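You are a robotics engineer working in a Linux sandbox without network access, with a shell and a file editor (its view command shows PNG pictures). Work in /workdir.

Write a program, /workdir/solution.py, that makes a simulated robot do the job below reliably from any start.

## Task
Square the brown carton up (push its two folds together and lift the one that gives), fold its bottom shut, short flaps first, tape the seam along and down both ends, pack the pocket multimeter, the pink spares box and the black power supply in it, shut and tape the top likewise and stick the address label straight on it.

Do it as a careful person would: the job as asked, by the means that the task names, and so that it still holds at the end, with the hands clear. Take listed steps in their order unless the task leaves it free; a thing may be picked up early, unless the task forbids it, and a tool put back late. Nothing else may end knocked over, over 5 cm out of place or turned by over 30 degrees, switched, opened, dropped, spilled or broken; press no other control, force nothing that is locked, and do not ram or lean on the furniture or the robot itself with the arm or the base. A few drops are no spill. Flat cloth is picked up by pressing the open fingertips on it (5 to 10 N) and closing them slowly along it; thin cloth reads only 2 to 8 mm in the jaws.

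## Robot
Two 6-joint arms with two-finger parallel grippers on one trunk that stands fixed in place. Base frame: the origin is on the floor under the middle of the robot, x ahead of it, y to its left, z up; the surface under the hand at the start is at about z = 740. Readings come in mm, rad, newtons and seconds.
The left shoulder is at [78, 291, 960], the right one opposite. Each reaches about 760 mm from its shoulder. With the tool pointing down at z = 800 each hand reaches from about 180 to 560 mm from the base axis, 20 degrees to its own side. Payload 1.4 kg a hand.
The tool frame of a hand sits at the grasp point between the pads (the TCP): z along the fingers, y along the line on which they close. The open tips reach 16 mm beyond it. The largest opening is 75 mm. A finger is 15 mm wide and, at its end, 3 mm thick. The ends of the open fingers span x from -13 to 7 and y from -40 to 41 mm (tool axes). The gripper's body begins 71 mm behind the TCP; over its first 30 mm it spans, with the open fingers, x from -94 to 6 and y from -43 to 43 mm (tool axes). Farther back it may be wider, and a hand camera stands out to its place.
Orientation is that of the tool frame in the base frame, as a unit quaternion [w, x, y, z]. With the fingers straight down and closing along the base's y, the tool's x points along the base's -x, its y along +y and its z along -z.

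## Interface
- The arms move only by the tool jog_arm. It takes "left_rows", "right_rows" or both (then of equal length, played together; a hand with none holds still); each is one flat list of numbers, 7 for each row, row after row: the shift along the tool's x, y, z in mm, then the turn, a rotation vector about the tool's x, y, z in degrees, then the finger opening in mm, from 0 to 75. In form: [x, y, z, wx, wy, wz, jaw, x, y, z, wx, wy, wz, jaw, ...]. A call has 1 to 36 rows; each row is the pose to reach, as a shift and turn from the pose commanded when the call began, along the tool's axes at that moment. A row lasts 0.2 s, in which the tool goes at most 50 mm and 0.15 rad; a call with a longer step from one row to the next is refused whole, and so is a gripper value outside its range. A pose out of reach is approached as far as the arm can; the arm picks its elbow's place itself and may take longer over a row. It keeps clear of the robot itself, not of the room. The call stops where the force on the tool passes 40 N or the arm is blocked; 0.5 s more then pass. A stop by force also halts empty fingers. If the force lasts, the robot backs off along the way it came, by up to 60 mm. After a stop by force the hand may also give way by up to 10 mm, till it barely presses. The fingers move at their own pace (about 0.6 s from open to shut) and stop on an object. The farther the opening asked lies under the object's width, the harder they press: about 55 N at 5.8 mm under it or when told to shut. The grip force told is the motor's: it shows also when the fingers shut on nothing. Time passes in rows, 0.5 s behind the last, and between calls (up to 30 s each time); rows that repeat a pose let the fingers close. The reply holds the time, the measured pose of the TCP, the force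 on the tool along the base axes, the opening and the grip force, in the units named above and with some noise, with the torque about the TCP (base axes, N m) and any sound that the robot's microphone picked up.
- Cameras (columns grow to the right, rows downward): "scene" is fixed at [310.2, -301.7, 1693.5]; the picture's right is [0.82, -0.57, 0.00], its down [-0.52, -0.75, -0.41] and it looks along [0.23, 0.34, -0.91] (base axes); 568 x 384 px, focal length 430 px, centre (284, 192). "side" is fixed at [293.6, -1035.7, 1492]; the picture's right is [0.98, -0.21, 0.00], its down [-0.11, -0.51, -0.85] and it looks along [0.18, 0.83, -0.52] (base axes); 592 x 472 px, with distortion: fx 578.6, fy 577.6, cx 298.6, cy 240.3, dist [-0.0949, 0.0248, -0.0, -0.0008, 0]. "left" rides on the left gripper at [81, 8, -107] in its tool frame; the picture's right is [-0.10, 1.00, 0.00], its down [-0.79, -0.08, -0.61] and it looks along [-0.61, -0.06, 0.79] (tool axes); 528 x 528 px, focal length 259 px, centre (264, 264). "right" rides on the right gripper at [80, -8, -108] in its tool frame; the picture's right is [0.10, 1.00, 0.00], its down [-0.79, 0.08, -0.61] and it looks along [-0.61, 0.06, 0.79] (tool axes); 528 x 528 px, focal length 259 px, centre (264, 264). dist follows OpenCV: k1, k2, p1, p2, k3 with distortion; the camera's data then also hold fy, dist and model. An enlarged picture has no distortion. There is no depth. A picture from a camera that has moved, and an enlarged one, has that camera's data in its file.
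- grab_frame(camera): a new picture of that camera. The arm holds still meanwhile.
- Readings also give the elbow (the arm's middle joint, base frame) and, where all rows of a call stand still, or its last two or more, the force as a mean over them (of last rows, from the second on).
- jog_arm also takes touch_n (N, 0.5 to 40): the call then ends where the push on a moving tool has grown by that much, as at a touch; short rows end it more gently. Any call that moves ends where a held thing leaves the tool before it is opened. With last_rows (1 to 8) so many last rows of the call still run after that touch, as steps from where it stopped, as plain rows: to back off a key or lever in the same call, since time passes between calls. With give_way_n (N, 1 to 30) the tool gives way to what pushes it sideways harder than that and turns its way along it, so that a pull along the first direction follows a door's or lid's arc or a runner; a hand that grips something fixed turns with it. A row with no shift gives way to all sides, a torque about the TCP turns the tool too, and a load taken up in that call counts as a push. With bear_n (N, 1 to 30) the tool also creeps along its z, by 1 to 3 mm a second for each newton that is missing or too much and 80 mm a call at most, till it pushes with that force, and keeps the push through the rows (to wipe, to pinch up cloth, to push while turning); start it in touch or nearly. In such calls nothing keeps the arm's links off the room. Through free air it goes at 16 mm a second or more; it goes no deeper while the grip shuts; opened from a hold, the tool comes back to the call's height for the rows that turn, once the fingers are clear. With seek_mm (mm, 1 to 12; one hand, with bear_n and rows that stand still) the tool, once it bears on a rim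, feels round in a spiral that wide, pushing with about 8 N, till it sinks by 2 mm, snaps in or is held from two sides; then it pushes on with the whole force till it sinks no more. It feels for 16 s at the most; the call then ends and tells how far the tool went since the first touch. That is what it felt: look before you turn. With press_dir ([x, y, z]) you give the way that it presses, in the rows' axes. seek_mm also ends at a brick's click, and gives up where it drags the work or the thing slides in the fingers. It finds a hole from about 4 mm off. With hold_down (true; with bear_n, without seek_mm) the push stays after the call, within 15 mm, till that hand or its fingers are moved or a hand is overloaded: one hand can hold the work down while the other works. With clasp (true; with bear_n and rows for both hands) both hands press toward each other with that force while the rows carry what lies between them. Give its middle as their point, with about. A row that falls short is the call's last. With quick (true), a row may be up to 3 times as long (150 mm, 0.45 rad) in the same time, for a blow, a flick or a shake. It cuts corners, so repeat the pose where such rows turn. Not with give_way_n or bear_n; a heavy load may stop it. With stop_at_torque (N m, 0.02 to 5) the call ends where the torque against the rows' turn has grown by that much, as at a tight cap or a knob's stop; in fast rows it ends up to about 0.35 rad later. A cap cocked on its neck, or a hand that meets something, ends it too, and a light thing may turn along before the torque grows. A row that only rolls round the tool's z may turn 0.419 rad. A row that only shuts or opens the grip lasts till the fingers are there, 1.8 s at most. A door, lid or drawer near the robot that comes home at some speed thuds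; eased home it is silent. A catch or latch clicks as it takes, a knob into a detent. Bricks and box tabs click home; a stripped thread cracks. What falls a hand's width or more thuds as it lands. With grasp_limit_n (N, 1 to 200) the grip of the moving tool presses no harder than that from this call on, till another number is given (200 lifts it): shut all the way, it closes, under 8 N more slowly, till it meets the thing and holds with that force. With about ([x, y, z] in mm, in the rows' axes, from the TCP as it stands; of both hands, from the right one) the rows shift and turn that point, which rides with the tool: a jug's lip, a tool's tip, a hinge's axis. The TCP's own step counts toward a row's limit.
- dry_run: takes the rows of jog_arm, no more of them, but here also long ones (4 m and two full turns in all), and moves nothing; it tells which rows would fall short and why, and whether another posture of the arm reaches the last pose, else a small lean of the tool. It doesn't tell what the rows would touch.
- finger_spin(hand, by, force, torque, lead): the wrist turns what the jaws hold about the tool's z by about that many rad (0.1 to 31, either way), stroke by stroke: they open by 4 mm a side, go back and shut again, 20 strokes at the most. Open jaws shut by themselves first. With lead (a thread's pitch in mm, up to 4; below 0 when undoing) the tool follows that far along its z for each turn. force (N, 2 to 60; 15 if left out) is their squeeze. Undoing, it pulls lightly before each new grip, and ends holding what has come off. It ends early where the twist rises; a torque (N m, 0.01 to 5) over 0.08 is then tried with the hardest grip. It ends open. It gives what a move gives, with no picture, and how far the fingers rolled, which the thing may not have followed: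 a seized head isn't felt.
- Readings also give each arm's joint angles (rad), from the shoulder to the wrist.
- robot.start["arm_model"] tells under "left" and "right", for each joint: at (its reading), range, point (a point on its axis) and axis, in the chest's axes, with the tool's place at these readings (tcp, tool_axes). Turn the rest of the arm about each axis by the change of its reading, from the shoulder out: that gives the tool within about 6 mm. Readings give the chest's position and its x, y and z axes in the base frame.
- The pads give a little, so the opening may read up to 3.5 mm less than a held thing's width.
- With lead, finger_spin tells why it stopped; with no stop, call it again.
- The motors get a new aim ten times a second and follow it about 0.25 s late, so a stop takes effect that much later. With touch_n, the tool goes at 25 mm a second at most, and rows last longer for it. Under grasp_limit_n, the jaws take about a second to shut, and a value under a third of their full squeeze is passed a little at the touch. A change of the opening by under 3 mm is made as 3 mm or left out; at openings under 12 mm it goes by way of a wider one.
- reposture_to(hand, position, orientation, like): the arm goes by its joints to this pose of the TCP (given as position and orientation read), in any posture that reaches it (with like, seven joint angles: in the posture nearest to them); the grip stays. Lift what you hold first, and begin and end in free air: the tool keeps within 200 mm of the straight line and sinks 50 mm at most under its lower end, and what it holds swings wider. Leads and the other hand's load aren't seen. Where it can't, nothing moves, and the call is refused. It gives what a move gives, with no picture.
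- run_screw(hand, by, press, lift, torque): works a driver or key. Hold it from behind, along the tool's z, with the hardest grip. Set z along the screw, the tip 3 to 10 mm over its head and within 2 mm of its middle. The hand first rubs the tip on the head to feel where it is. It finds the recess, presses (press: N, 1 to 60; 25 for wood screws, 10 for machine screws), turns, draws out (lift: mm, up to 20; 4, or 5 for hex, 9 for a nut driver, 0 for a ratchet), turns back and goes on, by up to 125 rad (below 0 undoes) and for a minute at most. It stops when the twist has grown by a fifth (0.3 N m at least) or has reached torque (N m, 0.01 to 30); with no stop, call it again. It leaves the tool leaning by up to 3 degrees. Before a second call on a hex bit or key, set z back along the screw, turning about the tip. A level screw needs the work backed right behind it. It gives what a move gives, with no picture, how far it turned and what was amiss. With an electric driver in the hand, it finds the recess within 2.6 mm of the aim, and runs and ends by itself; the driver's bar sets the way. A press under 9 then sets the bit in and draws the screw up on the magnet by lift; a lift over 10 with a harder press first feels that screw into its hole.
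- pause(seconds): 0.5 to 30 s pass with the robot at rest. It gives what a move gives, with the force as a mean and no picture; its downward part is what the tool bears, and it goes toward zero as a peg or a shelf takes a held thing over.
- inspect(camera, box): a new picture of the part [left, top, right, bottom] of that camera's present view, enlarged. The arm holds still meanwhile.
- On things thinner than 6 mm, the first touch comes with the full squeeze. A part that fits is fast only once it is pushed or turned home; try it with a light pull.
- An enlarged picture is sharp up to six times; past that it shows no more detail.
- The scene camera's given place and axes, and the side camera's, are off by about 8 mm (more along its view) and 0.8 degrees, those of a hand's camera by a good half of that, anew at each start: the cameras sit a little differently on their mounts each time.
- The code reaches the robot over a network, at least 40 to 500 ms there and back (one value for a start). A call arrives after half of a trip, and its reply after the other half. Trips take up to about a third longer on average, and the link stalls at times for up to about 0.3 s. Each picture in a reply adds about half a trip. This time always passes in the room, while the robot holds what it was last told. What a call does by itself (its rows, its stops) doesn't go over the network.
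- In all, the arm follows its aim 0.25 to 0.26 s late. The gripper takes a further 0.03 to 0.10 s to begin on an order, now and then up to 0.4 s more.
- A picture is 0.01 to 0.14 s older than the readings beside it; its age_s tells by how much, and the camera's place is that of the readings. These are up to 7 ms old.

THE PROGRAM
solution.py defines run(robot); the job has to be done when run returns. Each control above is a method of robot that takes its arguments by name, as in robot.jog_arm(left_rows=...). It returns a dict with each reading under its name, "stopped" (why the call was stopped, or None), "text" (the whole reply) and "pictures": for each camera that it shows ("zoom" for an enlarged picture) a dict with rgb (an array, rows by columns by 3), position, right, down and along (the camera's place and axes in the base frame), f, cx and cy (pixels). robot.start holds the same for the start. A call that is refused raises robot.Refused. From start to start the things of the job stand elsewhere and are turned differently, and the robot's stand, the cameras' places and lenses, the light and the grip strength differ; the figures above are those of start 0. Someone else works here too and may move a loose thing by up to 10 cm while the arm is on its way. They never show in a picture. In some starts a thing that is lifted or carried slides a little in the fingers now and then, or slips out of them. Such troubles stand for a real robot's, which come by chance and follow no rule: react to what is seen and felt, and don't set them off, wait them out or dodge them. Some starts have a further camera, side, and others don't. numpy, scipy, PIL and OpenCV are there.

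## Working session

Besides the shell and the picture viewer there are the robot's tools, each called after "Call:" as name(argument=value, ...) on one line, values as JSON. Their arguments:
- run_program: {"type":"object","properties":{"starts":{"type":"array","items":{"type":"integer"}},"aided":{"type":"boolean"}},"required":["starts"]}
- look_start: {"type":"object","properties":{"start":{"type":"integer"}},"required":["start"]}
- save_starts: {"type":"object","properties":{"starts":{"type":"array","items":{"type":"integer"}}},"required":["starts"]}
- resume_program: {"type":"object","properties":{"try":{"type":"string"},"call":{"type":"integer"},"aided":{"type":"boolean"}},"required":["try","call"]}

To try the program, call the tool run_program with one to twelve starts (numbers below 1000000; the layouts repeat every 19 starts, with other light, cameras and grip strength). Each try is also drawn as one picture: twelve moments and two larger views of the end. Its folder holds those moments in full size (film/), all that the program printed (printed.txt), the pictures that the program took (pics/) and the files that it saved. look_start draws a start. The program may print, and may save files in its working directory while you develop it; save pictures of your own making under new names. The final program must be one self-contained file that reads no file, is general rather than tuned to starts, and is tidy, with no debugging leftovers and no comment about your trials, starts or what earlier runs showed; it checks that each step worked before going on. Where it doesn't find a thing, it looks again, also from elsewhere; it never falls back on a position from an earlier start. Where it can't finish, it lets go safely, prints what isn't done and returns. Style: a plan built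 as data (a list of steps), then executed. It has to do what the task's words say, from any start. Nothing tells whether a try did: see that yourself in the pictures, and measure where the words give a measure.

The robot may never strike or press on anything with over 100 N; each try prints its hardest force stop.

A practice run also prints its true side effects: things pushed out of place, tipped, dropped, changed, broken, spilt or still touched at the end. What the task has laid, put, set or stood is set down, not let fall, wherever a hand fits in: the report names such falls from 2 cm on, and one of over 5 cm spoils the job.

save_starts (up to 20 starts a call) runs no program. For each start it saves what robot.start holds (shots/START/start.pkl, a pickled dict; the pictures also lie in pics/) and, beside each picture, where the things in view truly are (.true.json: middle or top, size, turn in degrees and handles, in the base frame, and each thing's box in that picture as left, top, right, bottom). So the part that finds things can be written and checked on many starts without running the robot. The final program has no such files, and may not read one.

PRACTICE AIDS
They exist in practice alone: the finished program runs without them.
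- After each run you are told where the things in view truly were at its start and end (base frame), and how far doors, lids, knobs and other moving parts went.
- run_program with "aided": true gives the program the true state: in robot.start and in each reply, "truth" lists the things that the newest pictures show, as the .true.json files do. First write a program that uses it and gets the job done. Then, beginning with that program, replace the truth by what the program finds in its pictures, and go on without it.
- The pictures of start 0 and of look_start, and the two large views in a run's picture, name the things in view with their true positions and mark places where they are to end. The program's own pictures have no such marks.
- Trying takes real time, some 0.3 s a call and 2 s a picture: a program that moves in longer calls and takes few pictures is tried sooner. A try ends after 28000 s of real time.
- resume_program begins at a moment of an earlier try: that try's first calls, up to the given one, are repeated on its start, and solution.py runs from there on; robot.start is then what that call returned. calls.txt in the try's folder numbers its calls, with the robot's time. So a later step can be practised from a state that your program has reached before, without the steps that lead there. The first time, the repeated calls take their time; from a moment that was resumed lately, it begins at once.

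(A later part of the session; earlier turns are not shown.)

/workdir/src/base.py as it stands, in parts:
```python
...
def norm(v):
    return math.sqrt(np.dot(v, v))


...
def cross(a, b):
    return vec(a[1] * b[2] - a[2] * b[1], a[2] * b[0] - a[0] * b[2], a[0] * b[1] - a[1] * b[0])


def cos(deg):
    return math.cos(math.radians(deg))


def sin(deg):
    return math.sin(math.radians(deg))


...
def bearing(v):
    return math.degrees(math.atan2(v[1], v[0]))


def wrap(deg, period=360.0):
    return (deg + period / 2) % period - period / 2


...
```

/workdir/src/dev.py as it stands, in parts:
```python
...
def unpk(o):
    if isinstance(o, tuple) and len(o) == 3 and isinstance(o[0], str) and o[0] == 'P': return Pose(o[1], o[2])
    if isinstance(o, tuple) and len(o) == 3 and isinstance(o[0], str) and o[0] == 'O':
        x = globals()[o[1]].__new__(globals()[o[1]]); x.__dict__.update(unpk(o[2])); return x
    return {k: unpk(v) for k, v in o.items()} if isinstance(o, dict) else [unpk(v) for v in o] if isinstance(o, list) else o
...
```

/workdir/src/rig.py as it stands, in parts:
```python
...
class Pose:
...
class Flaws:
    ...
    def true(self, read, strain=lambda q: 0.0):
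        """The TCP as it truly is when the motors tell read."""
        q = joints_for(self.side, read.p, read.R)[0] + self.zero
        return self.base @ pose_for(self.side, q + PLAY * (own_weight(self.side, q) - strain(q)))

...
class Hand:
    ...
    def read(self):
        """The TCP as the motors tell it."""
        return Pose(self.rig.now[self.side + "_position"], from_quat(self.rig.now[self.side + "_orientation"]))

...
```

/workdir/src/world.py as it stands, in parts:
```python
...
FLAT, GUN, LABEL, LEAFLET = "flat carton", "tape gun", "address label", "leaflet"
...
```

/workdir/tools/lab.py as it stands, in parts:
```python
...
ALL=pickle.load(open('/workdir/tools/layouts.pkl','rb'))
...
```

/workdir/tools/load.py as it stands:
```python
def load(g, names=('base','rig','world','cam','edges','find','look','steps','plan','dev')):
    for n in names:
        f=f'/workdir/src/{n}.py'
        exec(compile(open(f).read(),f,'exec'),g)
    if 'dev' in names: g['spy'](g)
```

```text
truly, parts that move: brown carton left bottom flap turns from 90 (shut) to 0 (open) degrees: 0 at the start, 0 to 150.7 on the way, 89.7 at the end; brown carton front bottom flap turns from 90 (shut) to 0 (open) degrees: 0 at the start, -7.8 to 90.4 on the way, 90 at the end; brown carton left wall turns from 90 (shut) to 0 (open) degrees: 2 at the start, 2 to 135 on the way, 87.4 at the end; brown carton back bottom flap turns from 90 (shut) to 0 (open) degrees: 0 at the start, -2 to 90.4 on the way, 90 at the end; brown carton left top flap turns from 90 (shut) to 0 (open) degrees: 0 at the start, -0.5 to 139.7 on the way, 90 at the end; brown carton front top flap turns from 90 (shut) to 0 (open) degrees: 0 at the start, -1.7 to 90.4 on the way, 90.3 at the end; brown carton back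 wall turns from 90 (shut) to 0 (open) degrees: 178 at the start, 45 to 178 on the way, 92.6 at the end; brown carton right bottom flap turns from 90 (shut) to 0 (open) degrees: -0 at the start, -0 to 139.9 on the way, 89.7 at the end
The job is done.

start 144: the program ran to its end; ended at 1694 s after 596 calls; force stops 0; side effects: none; picture: runs/085_start144/film.png
truly, at the start (base frame, mm): brown carton middle [275.0, -179.0, 742.0], turned -56.0 degrees; pocket multimeter middle [227.0, 108.0, 754.0], turned -95.0 degrees; brown carton inside top [240.0, -203.0, 818.0], turned -56.0 degrees; pink spares box middle [227.0, 11.0, 754.0], turned -176.0 degrees; black power supply middle [521.0, 86.0, 755.0], turned -67.0 degrees; address label middle [339.0, 60.0, 815.0], turned -84.0 degrees; brown carton left wall middle [255.0, -150.0, 748.0], turned to 2.0 degrees (shut 90.0, open 0.0); label feeder middle [365.0, 63.0, 777.0], turned -84.0 degrees; brown carton left top flap middle [323.0, -104.0, 748.0], turned to 0.0 degrees (shut 90.0, open 0.0); brown carton front top flap middle [346.0, -131.0, 742.0], turned to 0.0 degrees (shut 90.0, open 0.0); brown carton left bottom flap middle [187.0, -197.0, 748.0], turned to 0.0 degrees (shut 90.0, open 0.0); brown carton front bottom flap middle [203.0, -228.0, 742.0], turned to 0.0 degrees (shut 90.0, open 0.0); brown carton back wall middle [359.0, -304.0, 751.0], turned to 178.0 degrees (shut 90.0, open 0.0); brown carton back top flap middle [430.0, -255.0, 751.0], turned to 0.0 degrees (shut 90.0, open 0.0); brown carton back bottom flap middle [288.0, -352.0, 751.0], turned to 0.0 degrees (shut 90.0, open 0.0); brown carton right wall middle [379.0, -333.0, 744.0], turned to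 2.0 degrees (shut 90.0, open 0.0)
truly, at the end (base frame, mm): brown carton middle [495.0, -128.0, 790.0], turned -60.0 degrees; pocket multimeter middle [388.0, -192.0, 762.0], turned -150.0 degrees; brown carton inside top [428.0, -166.0, 748.0], turned -60.0 degrees; pink spares box middle [433.0, -118.0, 761.0], turned -149.0 degrees; black power supply middle [483.0, -206.0, 762.0], turned -148.0 degrees; address label middle [454.0, -152.0, 840.0], turned -151.0 degrees; blue tape gun middle [432.0, -601.0, 769.0], turned 2.0 degrees; brown carton right top flap middle [465.0, -234.0, 834.0], turned to 90.0 degrees (shut 90.0, open 0.0); brown carton back top flap middle [397.0, -190.0, 838.0], turned to 90.2 degrees (shut 90.0, open 0.0); brown carton back wall middle [364.0, -209.0, 790.0], turned to 92.5 degrees (shut 90.0, open 0.0); brown carton right wall middle [485.0, -266.0, 790.0], turned to 87.5 degrees (shut 90.0, open 0.0); brown carton right bottom flap middle [465.0, -234.0, 745.0], turned to 89.7 degrees (shut 90.0, open 0.0); label feeder middle [365.0, 63.0, 777.0], turned -84.0 degrees; brown carton front top flap middle [462.0, -147.0, 838.0], turned to 90.3 degrees (shut 90.0, open 0.0); brown carton back bottom flap middle [397.0, -190.0, 742.0], turned to 90.0 degrees (shut 90.0, open 0.0); brown carton left top flap middle [394.0, -104.0, 834.0], turned to 90.0 degrees (shut 90.0, open 0.0)
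truly, parts that move: brown carton left wall turns from 90 (shut) to 0 (open) degrees: 2 at the start, 2 to 135 on the way, 87.5 at the end; brown carton left top flap turns from 90 (shut) to 0 (open) degrees: 0 at the start, 0 to 139.8 on the way, 90 at the end; brown carton front top flap turns from 90 (shut) to 0 (open) degrees: 0 at the start, -2 to 90.4 on the way, 90.3 at the end; brown carton left bottom flap turns from 90 (shut) to 0 (open) degrees: 0 at the start, 0 to 154.3 on the way, 89.7 at the end; brown carton front bottom flap turns from 90 (shut) to 0 (open) degrees: 0 at the start, -8.3 to 90.4 on the way, 90 at the end; brown carton back wall turns from 90 (shut) to 0 (open) degrees: 178 at the start, 45 to 178 on the way, 92.5 at the end; brown carton back top flap turns from 90 (shut) to 0 (open) degrees: 0 at the start, -0.3 to 90.3 on the way, 90.2 at the end; brown carton back bottom flap turns from 90 (shut) to 0 (open) degrees: 0 at the start, -2.2 to 90.4 on the way, 90 at the end
make room: a hand was stopped: out of reach
fold the top's long flaps: the long flaps are caught
The job is done.

start 145: the program ran to its end; ended at 1574 s after 584 calls; force stops 0; side effects: none; picture: runs/085_start145/film.png
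truly, at the start (base frame, mm): brown carton middle [520.0, -192.0, 742.0], turned -90.0 degrees; pocket multimeter middle [448.0, 5.0, 754.0], turned 91.0 degrees; brown carton inside top [478.0, -192.0, 818.0], turned -90.0 degrees; pink spares box middle [451.0, 190.0, 754.0], turned -126.0 degrees; black power supply middle [654.0, -39.0, 755.0], turned -83.0 degrees; address label middle [637.0, 93.0, 815.0], turned -100.0 degrees; brown carton left bottom flap middle [437.0, -156.0, 748.0], turned to 0.0 degrees (shut 90.0, open 0.0); brown carton front bottom flap middle [434.0, -191.0, 742.0], turned to 0.0 degrees (shut 90.0, open 0.0); brown carton left wall middle [520.0, -156.0, 748.0], turned to 2.0 degrees (shut 90.0, open 0.0); brown carton back bottom flap middle [433.0, -341.0, 751.0], turned to 0.0 degrees (shut 90.0, open 0.0); brown carton back wall middle [520.0, -341.0, 751.0], turned to 178.0 degrees (shut 90.0, open 0.0); brown carton left top flap middle [602.0, -157.0, 748.0], turned to 0.0 degrees (shut 90.0, open 0.0); brown carton front top flap middle [606.0, -192.0, 742.0], turned to 0.0 degrees (shut 90.0, open 0.0); brown carton back top flap middle [606.0, -342.0, 751.0], turned to 0.0 degrees (shut 90.0, open 0.0)
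truly, at the end (base frame, mm): brown carton middle [511.0, -121.0, 790.0], turned -54.0 degrees; pocket multimeter middle [414.0, -197.0, 762.0], turned -146.0 degrees; brown carton inside top [449.0, -166.0, 748.0], turned -54.0 degrees; pink spares box middle [455.0, -122.0, 761.0], turned 36.0 degrees; black power supply middle [508.0, -198.0, 762.0], turned -143.0 degrees; address label middle [474.0, -151.0, 840.0], turned -143.0 degrees; brown carton back top flap middle [422.0, -194.0, 838.0], turned to 90.3 degrees (shut 90.0, open 0.0); brown carton back wall middle [391.0, -217.0, 790.0], turned to 92.5 degrees (shut 90.0, open 0.0); brown carton right top flap middle [493.0, -230.0, 834.0], turned to 90.0 degrees (shut 90.0, open 0.0); brown carton right wall middle [517.0, -260.0, 790.0], turned to 87.5 degrees (shut 90.0, open 0.0); brown carton back bottom flap middle [422.0, -194.0, 742.0], turned to 90.0 degrees (shut 90.0, open 0.0); brown carton front top flap middle [480.0, -144.0, 838.0], turned to 90.3 degrees (shut 90.0, open 0.0); brown carton left top flap middle [409.0, -108.0, 834.0], turned to 90.0 degrees (shut 90.0, open 0.0); blue tape gun middle [612.0, -536.0, 769.0], turned 8.0 degrees
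truly, parts that move: brown carton left bottom flap turns from 90 (shut) to 0 (open) degrees: 0 at the start, 0 to 154.1 on the way, 89.7 at the end; brown carton front bottom flap turns from 90 (shut) to 0 (open) degrees: 0 at the start, -10.3 to 90.4 on the way, 90 at the end; brown carton left wall turns from 90 (shut) to 0 (open) degrees: 2 at the start, 2 to 135 on the way, 87.5 at the end; brown carton back bottom flap turns from 90 (shut) to 0 (open) degrees: 0 at the start, -2.4 to 90.3 on the way, 90 at the end; brown carton back wall turns from 90 (shut) to 0 (open) degrees: 178 at the start, 45 to 178 on the way, 92.5 at the end; brown carton left top flap turns from 90 (shut) to 0 (open) degrees: 0 at the start, 0 to 139.7 on the way, 90 at the end; brown carton front top flap turns from 90 (shut) to 0 (open) degrees: 0 at the start, -1.6 to 90.3 on the way, 90.3 at the end; brown carton back top flap turns from 90 (shut) to 0 (open) degrees: 0 at the start, 0 to 90.3 on the way, 90.3 at the end
fold the top's long flaps: the long flaps are caught
The job is done.

start 146: the program ran to its end; ended at 1399 s after 557 calls; force stops 0; side effects: none; picture: runs/085_start146/film.png
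truly, at the start (base frame, mm): brown carton middle [434.0, -144.0, 742.0], turned -100.0 degrees; pocket multimeter middle [395.0, 242.0, 754.0], turned -9.0 degrees; brown carton inside top [393.0, -137.0, 818.0], turned -100.0 degrees; pink spares box middle [491.0, 78.0, 754.0], turned 16.0 degrees; black power supply middle [551.0, 206.0, 755.0], turned 130.0 degrees; address label middle [708.0, 63.0, 815.0], turned -95.0 degrees; brown carton left bottom flap middle [360.0, -95.0, 748.0], turned to 0.0 degrees (shut 90.0, open 0.0); brown carton front bottom flap middle [349.0, -129.0, 742.0], turned to 0.0 degrees (shut 90.0, open 0.0); brown carton left wall middle [441.0, -110.0, 748.0], turned to 2.0 degrees (shut 90.0, open 0.0); brown carton back bottom flap middle [322.0, -276.0, 751.0], turned to 0.0 degrees (shut 90.0, open 0.0); brown carton right bottom flap middle [320.0, -311.0, 744.0], turned to -0.0 degrees (shut 90.0, open 0.0); brown carton back wall middle [407.0, -292.0, 751.0], turned to 178.0 degrees (shut 90.0, open 0.0); brown carton left top flap middle [522.0, -125.0, 748.0], turned to 0.0 degrees (shut 90.0, open 0.0); brown carton right wall middle [401.0, -326.0, 744.0], turned to 2.0 degrees (shut 90.0, open 0.0); brown carton front top flap middle [519.0, -160.0, 742.0], turned to 0.0 degrees (shut 90.0, open 0.0); brown carton back top flap middle [492.0, -307.0, 751.0], turned to 0.0 degrees (shut 90.0, open 0.0)
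truly, at the end (base frame, mm): brown carton middle [482.0, -125.0, 790.0], turned -59.0 degrees; brown carton inside top [416.0, -165.0, 748.0], turned -59.0 degrees; pink spares box middle [421.0, -118.0, 761.0], turned -148.0 degrees; black power supply middle [469.0, -201.0, 762.0], turned 32.0 degrees; address label middle [444.0, -153.0, 840.0], turned -148.0 degrees; blue tape gun middle [479.0, -507.0, 769.0], turned 13.0 degrees; brown carton right top flap middle [454.0, -230.0, 834.0], turned to 90.0 degrees (shut 90.0, open 0.0); brown carton back top flap middle [385.0, -188.0, 838.0], turned to 90.3 degrees (shut 90.0, open 0.0); brown carton back wall middle [352.0, -208.0, 790.0], turned to 91.4 degrees (shut 90.0, open 0.0); brown carton right wall middle [475.0, -262.0, 790.0], turned to 88.6 degrees (shut 90.0, open 0.0); brown carton right bottom flap middle [454.0, -230.0, 745.0], turned to 89.7 degrees (shut 90.0, open 0.0); brown carton front top flap middle [449.0, -145.0, 838.0], turned to 90.3 degrees (shut 90.0, open 0.0); brown carton back bottom flap middle [385.0, -188.0, 742.0], turned to 90.0 degrees (shut 90.0, open 0.0); brown carton left top flap middle [379.0, -103.0, 834.0], turned to 90.0 degrees (shut 90.0, open 0.0)
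truly, parts that move: brown carton left bottom flap turns from 90 (shut) to 0 (open) degrees: 0 at the start, 0 to 151.2 on the way, 89.7 at the end; brown carton front bottom flap turns from 90 (shut) to 0 (open) degrees: 0 at the start, -8.2 to 90.4 on the way, 90 at the end; brown carton left wall turns from 90 (shut) to 0 (open) degrees: 2 at the start, 2 to 135 on the way, 88.6 at the end; brown carton back bottom flap turns from 90 (shut) to 0 (open) degrees: 0 at the start, -2.1 to 90.4 on the way, 90 at the end; brown carton right bottom flap turns from 90 (shut) to 0 (open) degrees: -0 at the start, -0 to 140.5 on the way, 89.7 at the end; brown carton back wall turns from 90 (shut) to 0 (open) degrees: 178 at the start, 45 to 178 on the way, 91.4 at the end; brown carton left top flap turns from 90 (shut) to 0 (open) degrees: 0 at the start, -1.3 to 139.7 on the way, 90 at the end; brown carton right wall turns from 90 (shut) to 0 (open) degrees: 2 at the start, 2 to 135 on the way, 88.6 at the end
The job is done.

start 147: the program ran to its end; ended at 1409 s after 575 calls; force stops 0; side effects: none; picture: runs/085_start147/film.png
truly, at the start (base frame, mm): pocket multimeter middle [423.0, 127.0, 754.0], turned -112.0 degrees; brown carton inside top [388.0, -236.0, 818.0], turned -85.0 degrees; pink spares box middle [405.0, 15.0, 754.0], turned -87.0 degrees; black power supply middle [630.0, -21.0, 755.0], turned 140.0 degrees; address label middle [544.0, 130.0, 815.0], turned -96.0 degrees; brown carton left bottom flap middle [345.0, -204.0, 748.0], turned to 0.0 degrees (shut 90.0, open 0.0); brown carton left wall middle [427.0, -197.0, 748.0], turned to 2.0 degrees (shut 90.0, open 0.0); brown carton front bottom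 flap middle [344.0, -240.0, 742.0], turned to 0.0 degrees (shut 90.0, open 0.0); brown carton left top flap middle [509.0, -190.0, 748.0], turned to 0.0 degrees (shut 90.0, open 0.0); brown carton front top flap middle [516.0, -225.0, 742.0], turned to 0.0 degrees (shut 90.0, open 0.0); brown carton back bottom flap middle [357.0, -389.0, 751.0], turned to 0.0 degrees (shut 90.0, open 0.0); brown carton back wall middle [443.0, -382.0, 751.0], turned to 178.0 degrees (shut 90.0, open 0.0); brown carton right bottom flap middle [364.0, -424.0, 744.0], turned to -0.0 degrees (shut 90.0, open 0.0); brown carton right wall middle [446.0, -417.0, 744.0], turned to 2.0 degrees (shut 90.0, open 0.0); brown carton back top flap middle [529.0, -374.0, 751.0], turned to 0.0 degrees (shut 90.0, open 0.0); brown carton right top flap middle [528.0, -409.0, 744.0], turned to -0.0 degrees (shut 90.0, open 0.0)
truly, at the end (base frame, mm): brown carton middle [493.0, -124.0, 790.0], turned -60.0 degrees; pocket multimeter middle [389.0, -192.0, 762.0], turned 30.0 degrees; brown carton inside top [427.0, -163.0, 748.0], turned -60.0 degrees; pink spares box middle [434.0, -117.0, 761.0], turned 31.0 degrees; black power supply middle [480.0, -204.0, 762.0], turned 32.0 degrees; address label middle [454.0, -152.0, 840.0], turned -149.0 degrees; brown carton right top flap middle [464.0, -230.0, 834.0], turned to 90.0 degrees (shut 90.0, open 0.0); brown carton back top flap middle [397.0, -188.0, 838.0], turned to 90.2 degrees (shut 90.0, open 0.0); brown carton back wall middle [364.0, -207.0, 790.0], turned to 92.5 degrees (shut 90.0, open 0.0); brown carton right wall middle [485.0, -262.0, 790.0], turned to 87.5 degrees (shut 90.0, open 0.0); brown carton right bottom flap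 middle [464.0, -230.0, 745.0], turned to 89.7 degrees (shut 90.0, open 0.0); blue tape gun middle [573.0, -629.0, 769.0], turned 30.0 degrees; brown carton front top flap middle [460.0, -143.0, 838.0], turned to 90.3 degrees (shut 90.0, open 0.0); brown carton back bottom flap middle [397.0, -188.0, 742.0], turned to 90.0 degrees (shut 90.0, open 0.0); brown carton left top flap middle [392.0, -101.0, 834.0], turned to 90.0 degrees (shut 90.0, open 0.0)
truly, parts that move: brown carton left bottom flap turns from 90 (shut) to 0 (open) degrees: 0 at the start, 0 to 154.7 on the way, 89.7 at the end; brown carton left wall turns from 90 (shut) to 0 (open) degrees: 2 at the start, 2 to 135 on the way, 87.5 at the end; brown carton front bottom flap turns from 90 (shut) to 0 (open) degrees: 0 at the start, -9.1 to 90.4 on the way, 90 at the end; brown carton left top flap turns from 90 (shut) to 0 (open) degrees: 0 at the start, 0 to 139.7 on the way, 90 at the end; brown carton front top flap turns from 90 (shut) to 0 (open) degrees: 0 at the start, -1.7 to 90.4 on the way, 90.3 at the end; brown carton back bottom flap turns from 90 (shut) to 0 (open) degrees: 0 at the start, -1.9 to 90.4 on the way, 90 at the end; brown carton back wall turns from 90 (shut) to 0 (open) degrees: 178 at the start, 45 to 178 on the way, 92.5 at the end; brown carton right bottom flap turns from 90 (shut) to 0 (open) degrees: -0 at the start, -0 to 140.2 on the way, 89.7 at the end
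The job is done.
```

```bash
cd /workdir; cp solution.py old/final_085.py; cp -r src old/src_085; ls runs/085_start138/film | head -20; ls runs/085_start138/pics | tail -8; python3 -c "
from PIL import Image; print(Image.open('runs/085_start138/film.png').size)"
```

```text
00_0s.png
01_40s.png
02_83s.png
03_133s.png
04_249s.png
05_370s.png
06_463s.png
07_639s.png
08_889s.png
09_1098s.png
10_1286s.png
11_1453s.png
587_right.json
587_right.png
594_right.json
594_right.png
596_right.json
596_right.png
600_right.json
600_right.png
(1280, 1000)
```

View /workdir/runs/085_start144/film.png

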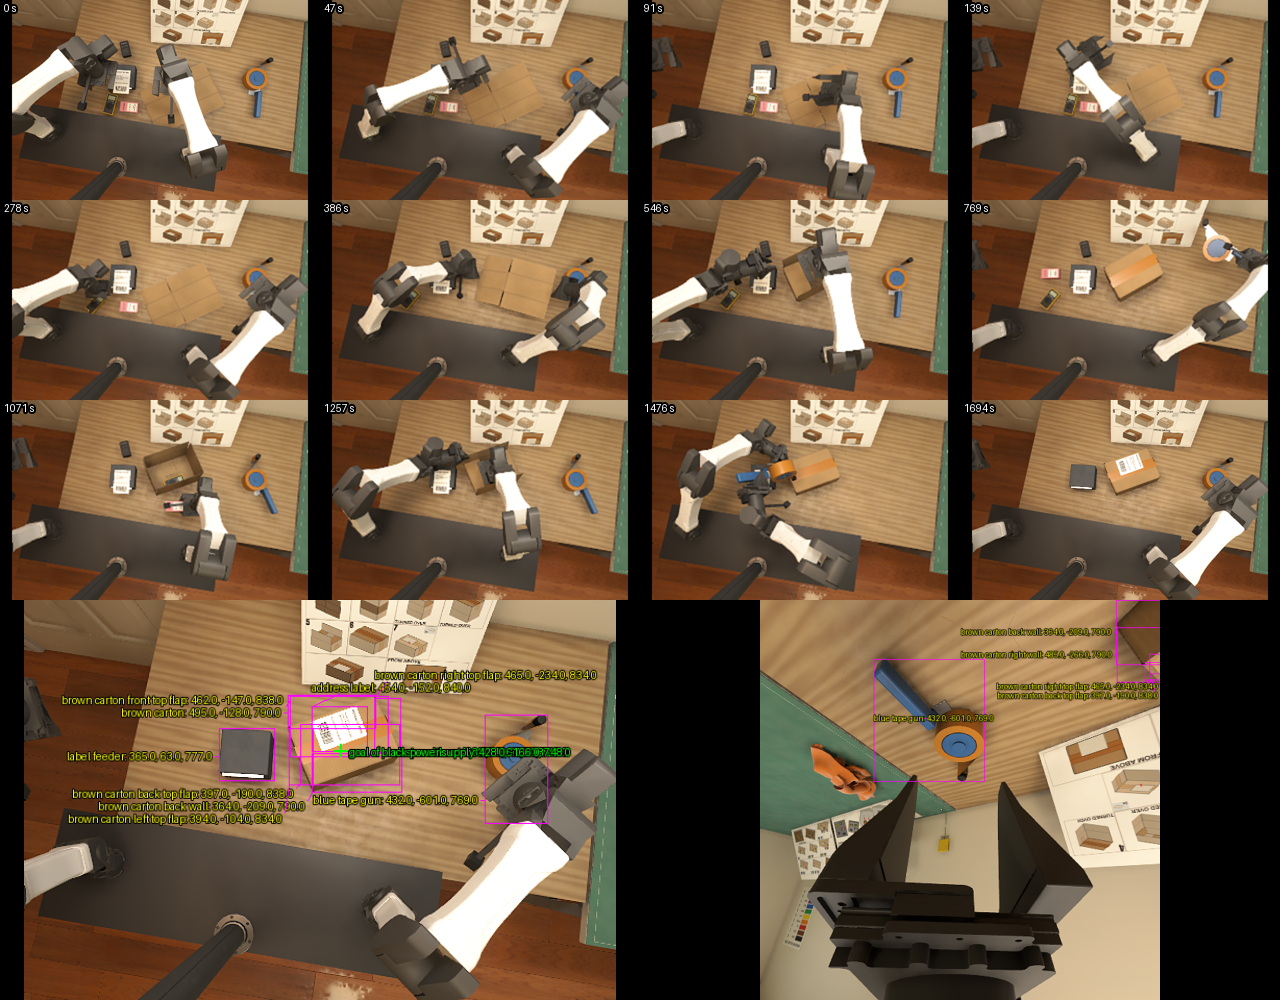

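```bash
cd /workdir; cat runs/085_start138/pics/600_right.json | head -c 700; echo; ls runs/085_start138 | head -20; tail -3 runs/085_start138/calls.txt | cut -c1-200; python3 - <<'E'
import json,glob
for n in range(138,148):
    t=[x for f in glob.glob(f'/workdir/shots/{n%19}/pics/*.true.json') for x in (lambda d:d if isinstance(d,list) else d.get('things',[]))(json.load(open(f))) if 'gun' in x['name']]
    print(n,[(x['centre'],x['yaw']) for x in t[:1]])
E
```

```text
{"position": [344.6, -655.3, 879.1], "right": [0.0497, 0.9959, -0.0756], "down": [0.2317, 0.0621, 0.9707], "along": [0.9715, -0.0658, -0.2277], "f": 259.0, "cx": 264.0, "cy": 264.0, "age_s": 0.094}
calls.txt
film
film.png
pics
printed.txt
solution.py
550 1447.8 s jog_arm
551 1449.2 s jog_arm
552 1453.2 s jog_arm
138 []
139 []
140 []
141 []
142 []
143 []
144 []
145 []
146 []
147 []
```

```bash
cd /workdir; cat > tools/endviews.py <<'E'
# endviews.py RUN start:x,y,yaw ... : rectified views of the finished carton's top and end walls from the program's last pictures
import sys,glob,json,numpy as np,cv2
run=sys.argv[1]; rows=[]
for a in sys.argv[2:]:
    n,v=a.split(':'); x,y,yaw=map(float,v.split(',')); u=np.array([np.cos(np.radians(yaw)),np.sin(np.radians(yaw)),0]); t=np.cross([0,0,1],u); z=np.array([0,0,1.])
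    c=np.array([x,y,740])-t*77*np.sign(t[0])*1; fs=sorted(glob.glob(f'runs/{run}_start{n}/pics/*.json'),key=lambda f:int(f.split('/')[-1].split('_')[0]))
    ims=[]
    for mid,a1,a2,nrm,h1,h2,last in ((c+z*103,u,-t,z,140,100,14),(c-u*114+z*50,-t,-z,-u,100,100,22),(c+u*114+z*50,t,-z,u,100,100,22)):
        best=[]
        for f in fs[-last:]:
            d=json.load(open(f)); P=np.array(d['position']); R=np.array([d['right'],d['down'],d['along']]); q=R@(mid-P); px=264+259*q[:2]/q[2]
            if q[2]>0 and 90<px[0]<440 and 70<px[1]<(270 if nrm[2] else 290): best.append(((P-mid)@nrm/np.linalg.norm(P-mid)+(fs.index(f)*0.1 if nrm[2] and (P-mid)[2]/np.linalg.norm(P-mid)>.6 else 0),f,P,R))
        _,f,P,R=max(best,key=lambda b:b[0]); im=cv2.imread(f[:-4]+'png')
        A,B=np.meshgrid(np.arange(-h1,h1,1.),np.arange(-h2,h2,1.)); Q=(mid+A[...,None]*a1+B[...,None]*a2-P)@R.T
        w=cv2.remap(im,(264+259*Q[...,0]/Q[...,2]).astype('f4'),(264+259*Q[...,1]/Q[...,2]).astype('f4'),cv2.INTER_CUBIC); ims.append(cv2.convertScaleAbs(w,alpha=min(2.5,130/w.mean())))
    r=np.hstack(ims); cv2.putText(r,n,(3,14),0,.5,(0,0,255),2); rows.append(r)
rows+=[rows[0]*0]*(len(rows)%2)
cv2.imwrite('v/a.png',np.vstack([np.hstack(rows[i:i+2]) for i in range(0,len(rows),2)]))
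E
python3 tools/endviews.py 085 138:494,-125,-60 139:488,-124,-60 140:497,-117,-58 141:494,-118,-59 142:493,-128,-60 143:485,-122,-60 144:495,-128,-60 145:511,-121,-54 146:482,-125,-59 147:493,-124,-60
python3 - <<'E'
exec(open('/workdir/tools/lab.py').read())
END={138:(528,-652,-7),139:(487,-590,3),140:(508,-509,8),141:(498,-467,10),142:(357,-612,32),143:(479,-480,35),144:(432,-601,2),145:(612,-536,8),146:(479,-507,13),147:(573,-629,30)}
for n,e in END.items():
    p=unpk(ALL[n%19])[GUN]@Pose((-35,-11,0)); print(n,round(norm(p.p[:2]-e[:2])),round(wrap(bearing(p.R[:,0])-e[2])),end=' | ')
E
```

```text
138 8 1 | 139 11 0 | 140 18 0 | 141 11 0 | 142 11 -1 | 143 8 1 | 144 3 1 | 145 7 0 | 146 6 1 | 147 11 1 | 
```

View /workdir/v/a.png

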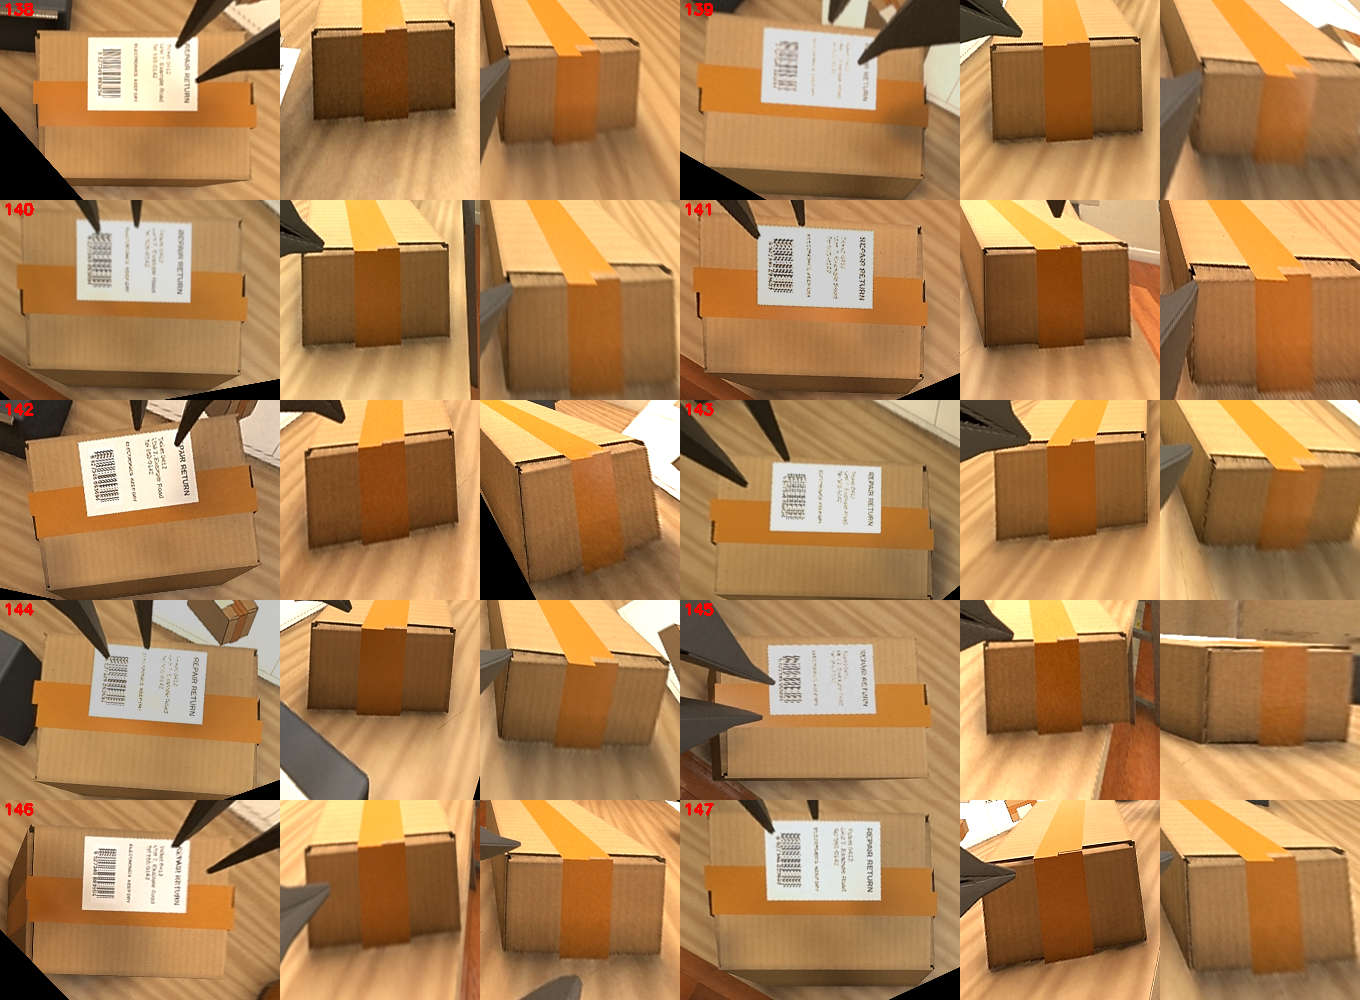

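```bash
cd /workdir; python3 - <<'E'
import glob,json,numpy as np,cv2
ims=[]
for n in range(138,148):
    fs=sorted(glob.glob(f'runs/085_start{n}/pics/*_right.json'),key=lambda f:int(f.split('/')[-1].split('_')[0])); got=[]
    for f in fs:
        d=json.load(open(f)); P=np.array(d['position']); c=np.array([425,-165,750]); R=np.array([d['right'],d['down'],d['along']]); q=R@(c-P)
        if 1040<P[2]<1085 and np.linalg.norm(P[:2]-(385,-100))<45: got.append((f,264+259*q[:2]/q[2]))
    f,px=got[-1]; im=cv2.imread(f[:-4]+'png'); x,y=np.clip(px,130,398).astype(int); w=im[y-130:y+130,x-130:x+130]; w=cv2.convertScaleAbs(w,alpha=min(2.5,110/w.mean())); cv2.putText(w,f'{n} {f[-14:-11]}',(3,14),0,.5,(0,0,255),2); ims.append(w)
cv2.imwrite('v/a.png',np.vstack([np.hstack(ims[:5]),np.hstack(ims[5:])]))
E
python3 -m pyflakes solution.py 2>&1 | head; grep -n "#" solution.py | cut -c1-170; grep -niE "start [0-9]|layout|trial|run [0-9]|debug|earlier" solution.py; cat src/cam.py | head -135
```

```text
python3.13: No module named pyflakes
607:# Each thing's axes start on the table: under an item's middle (x along it), the label's middle (y into the feeder),
608:# the middle of the leaflet's foot (y backward) and the middle of the gun's roll (x toward its nose).
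627:# How a thing that has slipped can come to stand on its edge: its axes in those of a place on the table.
631:# How a thing is held: its width at the grip, the opening and the force for it, its shape, its working point and its load.
1782:# How a hand pushes a flap: the place on it (along and off its crease), the force, the hand's lean and tilt, and its opening.
2029:# Where an item goes on the carton's floor, how it is gripped for that, and how far the hand tilts to fit in between the flaps.
class View:
    """A picture of a hand's camera: pose.R has the picture's right, down and along as columns."""

    def __init__(self, pic, side, read, true, slip, balls, boxes):
        self.rgb, self.side, self.read = pic["rgb"], side, read
        self.f, self.centre = pic["f"], vec(pic["cx"], pic["cy"]) - 0.5
        axes = np.column_stack([pic["right"], pic["down"], pic["along"]])
        self.mount = read.inv() @ Pose(pic["position"], Rotation.from_matrix(axes).as_matrix())
        self.pose = true @ self.mount @ slip
        self.free = np.ones(self.rgb.shape[:2], np.uint8)
        for (x, y, z), r in zip(self.pose.inv() @ balls[:, :3], balls[:, 3]):
            if z > r + 25:
                radius = self.f * (r + 8) * norm((x, y, z)) / z ** 2
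                cv2.circle(self.free, tuple(int(c) for c in self.centre + self.f * vec(x, y) / z), int(min(radius, 400)), 0, -1)
        self.free[:3], self.free[-3:], self.free[:, :3], self.free[:, -3:] = 0, 0, 0, 0
        shade = np.log(cv2.GaussianBlur(self.rgb.astype(np.float32), (0, 0), 0.8) + 8)
        self.shade, self.edges = shade - self.wood(shade, boxes), edge_map(shade, self.free)

    def wood(self, shade, boxes):
        """The shade that the table top has in this picture, where the boxes do not hide it."""
        points = np.array([(x, y, TABLE) for x in range(330, 620, 12) for y in range(-650, 300, 12)], float)
        seen = self.pick(self.project(points), shade)[self.shows(points, boxes)]
        seen = seen if len(seen) > 40 else shade[self.free > 0]
        woody = np.all(np.abs(np.diff(seen) + (0.3, 0.38)) < (0.2, 0.28), axis=1)
        return np.median(seen[woody] if woody.sum() > 20 else seen, axis=0)

    def place(self, flaws):
        """The camera's true pose."""
        return flaws.true(self.read) @ self.mount @ flaws.slip

    def project(self, points):
        q = (np.asarray(points, float) - self.pose.p) @ self.pose.R
        return q[..., :2] / np.maximum(q[..., 2:], 1.0) * self.f + self.centre

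    def rays(self, uv):
        """Unit rays through these pixels, in the camera's axes."""
        xy = (np.asarray(uv, float) - self.centre) / self.f
        rays = np.concatenate([xy, np.ones_like(xy[..., :1])], -1)
        return rays / np.linalg.norm(rays, axis=-1, keepdims=True)

    def pick(self, uv, image):
        """An image's nearest pixels."""
        h, w = image.shape[:2]
        return image[np.clip(uv[..., 1] + 0.5, 0, h - 1).astype(int), np.clip(uv[..., 0] + 0.5, 0, w - 1).astype(int)]

    def sample(self, uv, image):
        """An image's values between pixels; uv is a table of places."""
        uv = np.asarray(uv, np.float32)
        return cv2.remap(image, uv[..., 0], uv[..., 1], cv2.INTER_LINEAR, borderMode=cv2.BORDER_REPLICATE)

    def shows(self, points, boxes):
        return (self.pick(self.project(points), self.free) > 0) & in_sight(points, self.pose.p, boxes)

    def edges_near(self, points, ways, offsets):
        """The pixels and normals of points on lines, and how clear an edge runs beside each, by offset."""
        uv = self.project(points)
        along = self.project(points + ways) - uv
        normal = along[:, ::-1] * (1, -1) / (np.linalg.norm(along, axis=1, keepdims=True) + 1e-9)
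        found = self.sample(uv[:, None] + normal[:, None] * offsets[:, None], self.edges)
        return uv, normal, np.sum(found * doubled(normal)[:, None], -1)


def feature_tracks(views):
    """Points that at least three views show: for each sighting the view, the point and the ray."""
    sift, rays, marks, links = cv2.SIFT_create(2000, contrastThreshold=0.012, enable_precise_upscale=True), [], [], []
    for view in views:
        spots, described = sift.detectAndCompute(cv2.GaussianBlur(cv2.cvtColor(view.rgb, cv2.COLOR_RGB2GRAY), (0, 0), 0.8), view.free)
        rays.append(view.rays(np.reshape([s.pt for s in spots], (-1, 2))))
        marks.append(np.sqrt(described / described.sum(1, keepdims=True)) if spots else np.zeros((0, 128)))
    first = np.cumsum([0] + [len(r) for r in rays])
    for i, j in itertools.combinations([k for k, r in enumerate(rays) if len(r) > 20], 2):
        alike = marks[i] @ marks[j].T
        b, (second, best) = alike.argmax(1), np.partition(alike, -2, axis=1)[:, -2:].T
        a = np.nonzero((alike.argmax(0)[b] == np.arange(len(b))) & (1 - best < 0.7 * (1 - second)))[0]
        normal = np.cross(rays[i][a] @ views[i].pose.R.T, rays[j][b[a]] @ views[j].pose.R.T)
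        base = views[j].pose.p - views[i].pose.p
        a = a[np.abs(normal @ base) < 0.15 * norm(base) + 20 * np.linalg.norm(normal, axis=1)]
        if len(a) >= 14:
            p, q = rays[i][a], rays[j][b[a]]
            good = cv2.findEssentialMat(p[:, :2] / p[:, 2:], q[:, :2] / q[:, 2:], np.eye(3), cv2.RANSAC, 0.999, 0.004)[1]
            if good is not None and good.sum() >= 13:
                a = a[good.ravel() > 0]
                links.append(np.column_stack([first[i] + a, first[j] + b[a]]))
    if not links:
        raise Trouble("the pictures have nothing in common")
    links = np.vstack(links)
    point = connected_components(coo_matrix((np.ones(len(links)), links.T), (first[-1],) * 2), directed=False)[1]
    seer = np.repeat(np.arange(len(views)), np.diff(first))
    sightings, seers = np.bincount(point), np.bincount(np.unique(point * len(views) + seer) // len(views))
    keep = ((sightings >= 3) & (sightings == seers))[point]
    return seer[keep], np.unique(point[keep], return_inverse=True)[1], np.vstack(rays)[keep]


def triangulate(poses, seer, point, rays, weight):
    """Where the rays of each point meet; by how much (rad) and at what distance each ray passes it."""
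    eyes = np.array([p.p for p in poses])[seer]
    along = np.einsum("nij,nj->ni", np.array([p.R for p in poses])[seer], rays)
    across = (np.eye(3) - along[:, :, None] * along[:, None, :]) * weight[:, None, None]
    total = lambda table: np.column_stack([np.bincount(point, column) for column in table.T])
    places = np.linalg.solve(total(across.reshape(-1, 9)).reshape(-1, 3, 3) + 1e-12 * np.eye(3),
                             total(np.einsum("nij,nj->ni", across, eyes))[..., None])[..., 0]
    distance = np.linalg.norm(places[point] - eyes, axis=1)
    return places, (places[point] - eyes) / distance[:, None] - along, distance


def calibrate(views):
    """The arms' flaws that make the views agree, by side."""
    tracks = feature_tracks(views)

    def errors(x):
        return {s: Flaws(s, y) for s, y in zip(SIDES, x.reshape(2, -1))}

    def meet(x, weight):
        found = errors(x)
        return triangulate([v.place(found[v.side]) for v in views], *tracks, weight)

    x, trust, distance = np.zeros(36), np.ones(len(tracks[0])), 400.0
    for scale in vec(20, 12, 8, 5, 3, 2, 1.5, 1.5, 1.5) / 260:
        for _ in range(3):
            _, miss, distance = meet(x, trust * (400 / np.clip(distance, 100, 3000)) ** 2)
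            trust = 1 / (1 + np.sum(miss ** 2, 1) / scale ** 2) ** 2 + 1e-6
        weight = trust * (400 / np.clip(distance, 100, 3000)) ** 2
        rest = lambda x: (meet(x, weight)[1] * np.sqrt(trust)[:, None] / scale).ravel()
        r = rest(x)
        J = np.column_stack([(rest(x + step * 1e-3) - r) / 1e-3 for step in np.eye(36)])
        x = x - np.linalg.solve(J.T @ J + np.eye(36), J.T @ r + x)
    good = np.linalg.norm(miss, axis=1) < 0.006
    if min(np.sum(good & np.array([v.side == s for v in views])[tracks[0]]) for s in SIDES) < 150:
        raise Trouble("the pictures do not agree")
    return errors(x)
```

View /workdir/v/a.png

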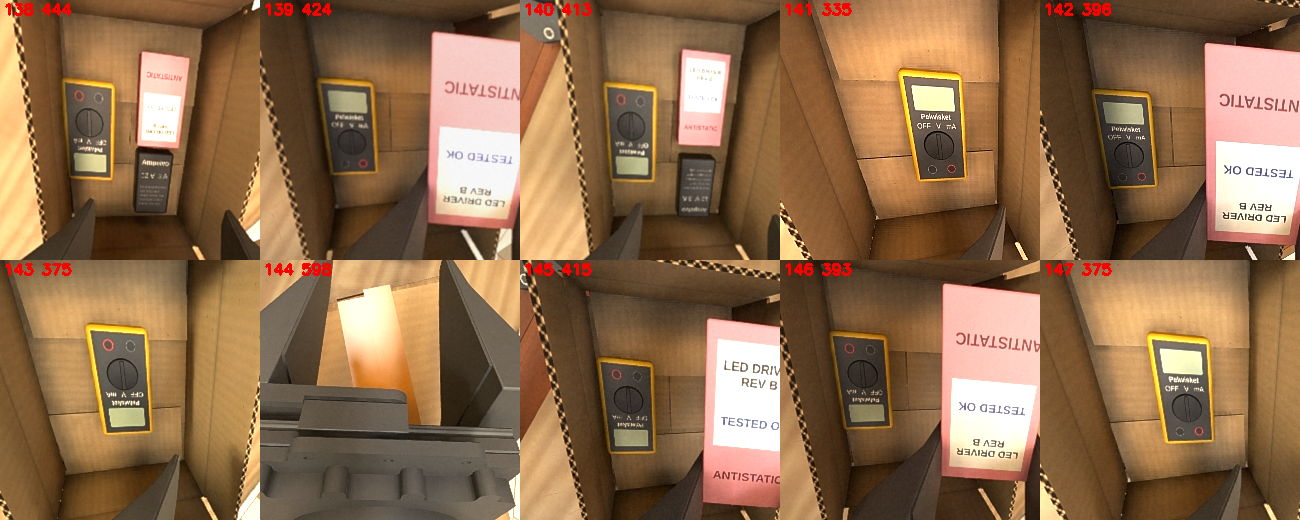

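```bash
cd /workdir; python3 - <<'E'
import glob,json,numpy as np,cv2
ims=[]
for n in range(138,148):
    fs=sorted(glob.glob(f'runs/085_start{n}/pics/*_right.json'),key=lambda f:int(f.split('/')[-1].split('_')[0])); got=[]
    ref=np.array(json.load(open('runs/085_start138/pics/444_right.json'))['along'])
    for f in fs:
        d=json.load(open(f)); P=np.array(d['position']); c=np.array([425,-165,750]); R=np.array([d['right'],d['down'],d['along']]); q=R@(c-P)
        if 1000<P[2]<1110 and np.linalg.norm(P[:2]-(385,-100))<75 and R[2]@ref>0.99 and int(f.split('/')[-1].split('_')[0])<520: got.append((f,264+259*q[:2]/q[2]))
    f,px=got[-1]; im=cv2.imread(f[:-4]+'png'); x,y=np.clip(px,110,418).astype(int); w=im[y-110:y+110,x-110:x+110]; w=cv2.convertScaleAbs(w,alpha=min(2.5,110/w.mean())); cv2.putText(w,f'{n} {f[-14:-11]}',(3,14),0,.5,(0,0,255),2); ims.append(w)
cv2.imwrite('v/a.png',np.vstack([np.hstack(ims[:5]),np.hstack(ims[5:])]))
E
cat tools/lint.py | head -40; grep -nE "best = |dsnap|sunk|note" solution.py; awk 'length>140' solution.py | wc -l
```

```text
# lint.py: unused names in the built solution.py
import ast,collections,builtins
src=open('/workdir/old/final.py').read(); t=ast.parse(src)
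loads=collections.Counter(n.id for n in ast.walk(t) if isinstance(n,ast.Name) and isinstance(n.ctx,ast.Load))
attrs=collections.Counter(n.attr for n in ast.walk(t) if isinstance(n,ast.Attribute) and isinstance(n.ctx,ast.Load))
top=set()
for n in t.body:
    names=[n.name] if isinstance(n,(ast.FunctionDef,ast.ClassDef)) else [a.asname or a.name for a in n.names] if isinstance(n,(ast.Import,ast.ImportFrom)) else [x.id for x in ast.walk(n) if isinstance(x,ast.Name) and isinstance(x.ctx,ast.Store)] if isinstance(n,ast.Assign) else []
    top|=set(names)
    for x in names:
        if not loads[x]: print('unused top',x)
    if isinstance(n,ast.ClassDef):
        for m in n.body:
            if isinstance(m,ast.FunctionDef) and not attrs[m.name] and not m.name.startswith('__'): print('unused method',n.name,m.name)
for f in ast.walk(t):
    if isinstance(f,ast.FunctionDef):
        st={x.id for x in ast.walk(f) if isinstance(x,ast.Name) and isinstance(x.ctx,ast.Store)}|{a.arg for a in f.args.args}; ld={x.id for x in ast.walk(f) if isinstance(x,ast.Name) and isinstance(x.ctx,ast.Load)}
        for x in st-ld-{'_','self'}: print('unused local',f.name,x)
allst={x.id for x in ast.walk(t) if isinstance(x,ast.Name) and isinstance(x.ctx,ast.Store)}|{x.arg for x in ast.walk(t) if isinstance(x,ast.arg)}|{x.name for x in ast.walk(t) if isinstance(x,(ast.FunctionDef,ast.ExceptHandler))}|top
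print('undefined',[x for x in loads if x not in allst and not hasattr(builtins,x)])
for a in {n.attr for n in ast.walk(t) if isinstance(n,ast.Attribute) and isinstance(n.ctx,ast.Store)}:
    if not attrs[a]: print('attr never read',a)
print('longest',max(map(len,src.splitlines())))
890:    best = []
1217:        """Take note if the views show a thing standing on its edge more clearly than lying."""
1532:    sunk = hand.pose.p[2] - start.p[2]
1533:    rig.move({**raised(on, sunk), side + "_push": -UP * 2 * (1 + HOLDS[name].load[0])}, raised(end, sunk), speed=40)
1569:    hand, *how = best = max(itertools.product(rig.hands.values(), range(0, 61, 15), (0, 45, -45, 90, -90)), key=lambda way: margin(*way))
1748:    best = min(itertools.product((0, 30, 60), (0, 30, 60), (15, 0, -10)), key=cost)
1961:        best = {name: np.fmax.reduce(rows) for name, rows in seen.items()}
15
```

View /workdir/v/a.png

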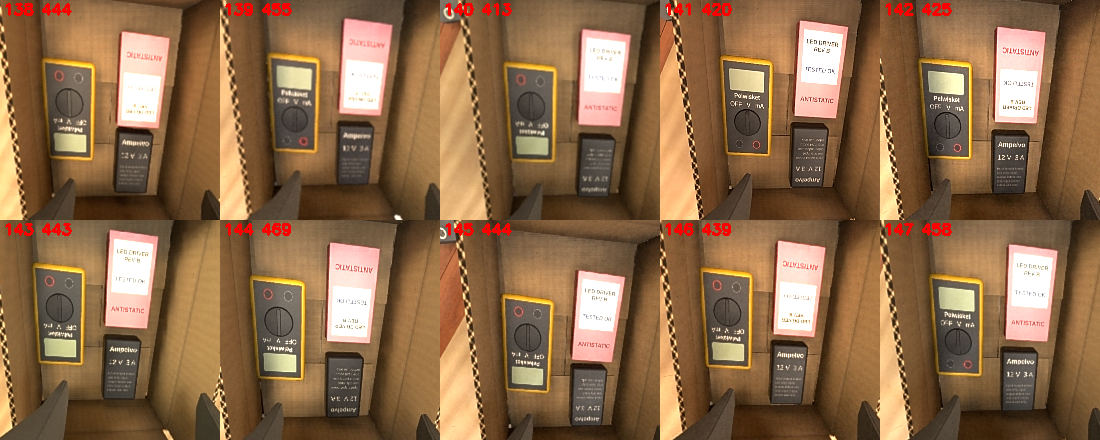

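```bash
cd /workdir
cmp solution.py old/final_085.py
```

```text
(no output)
```

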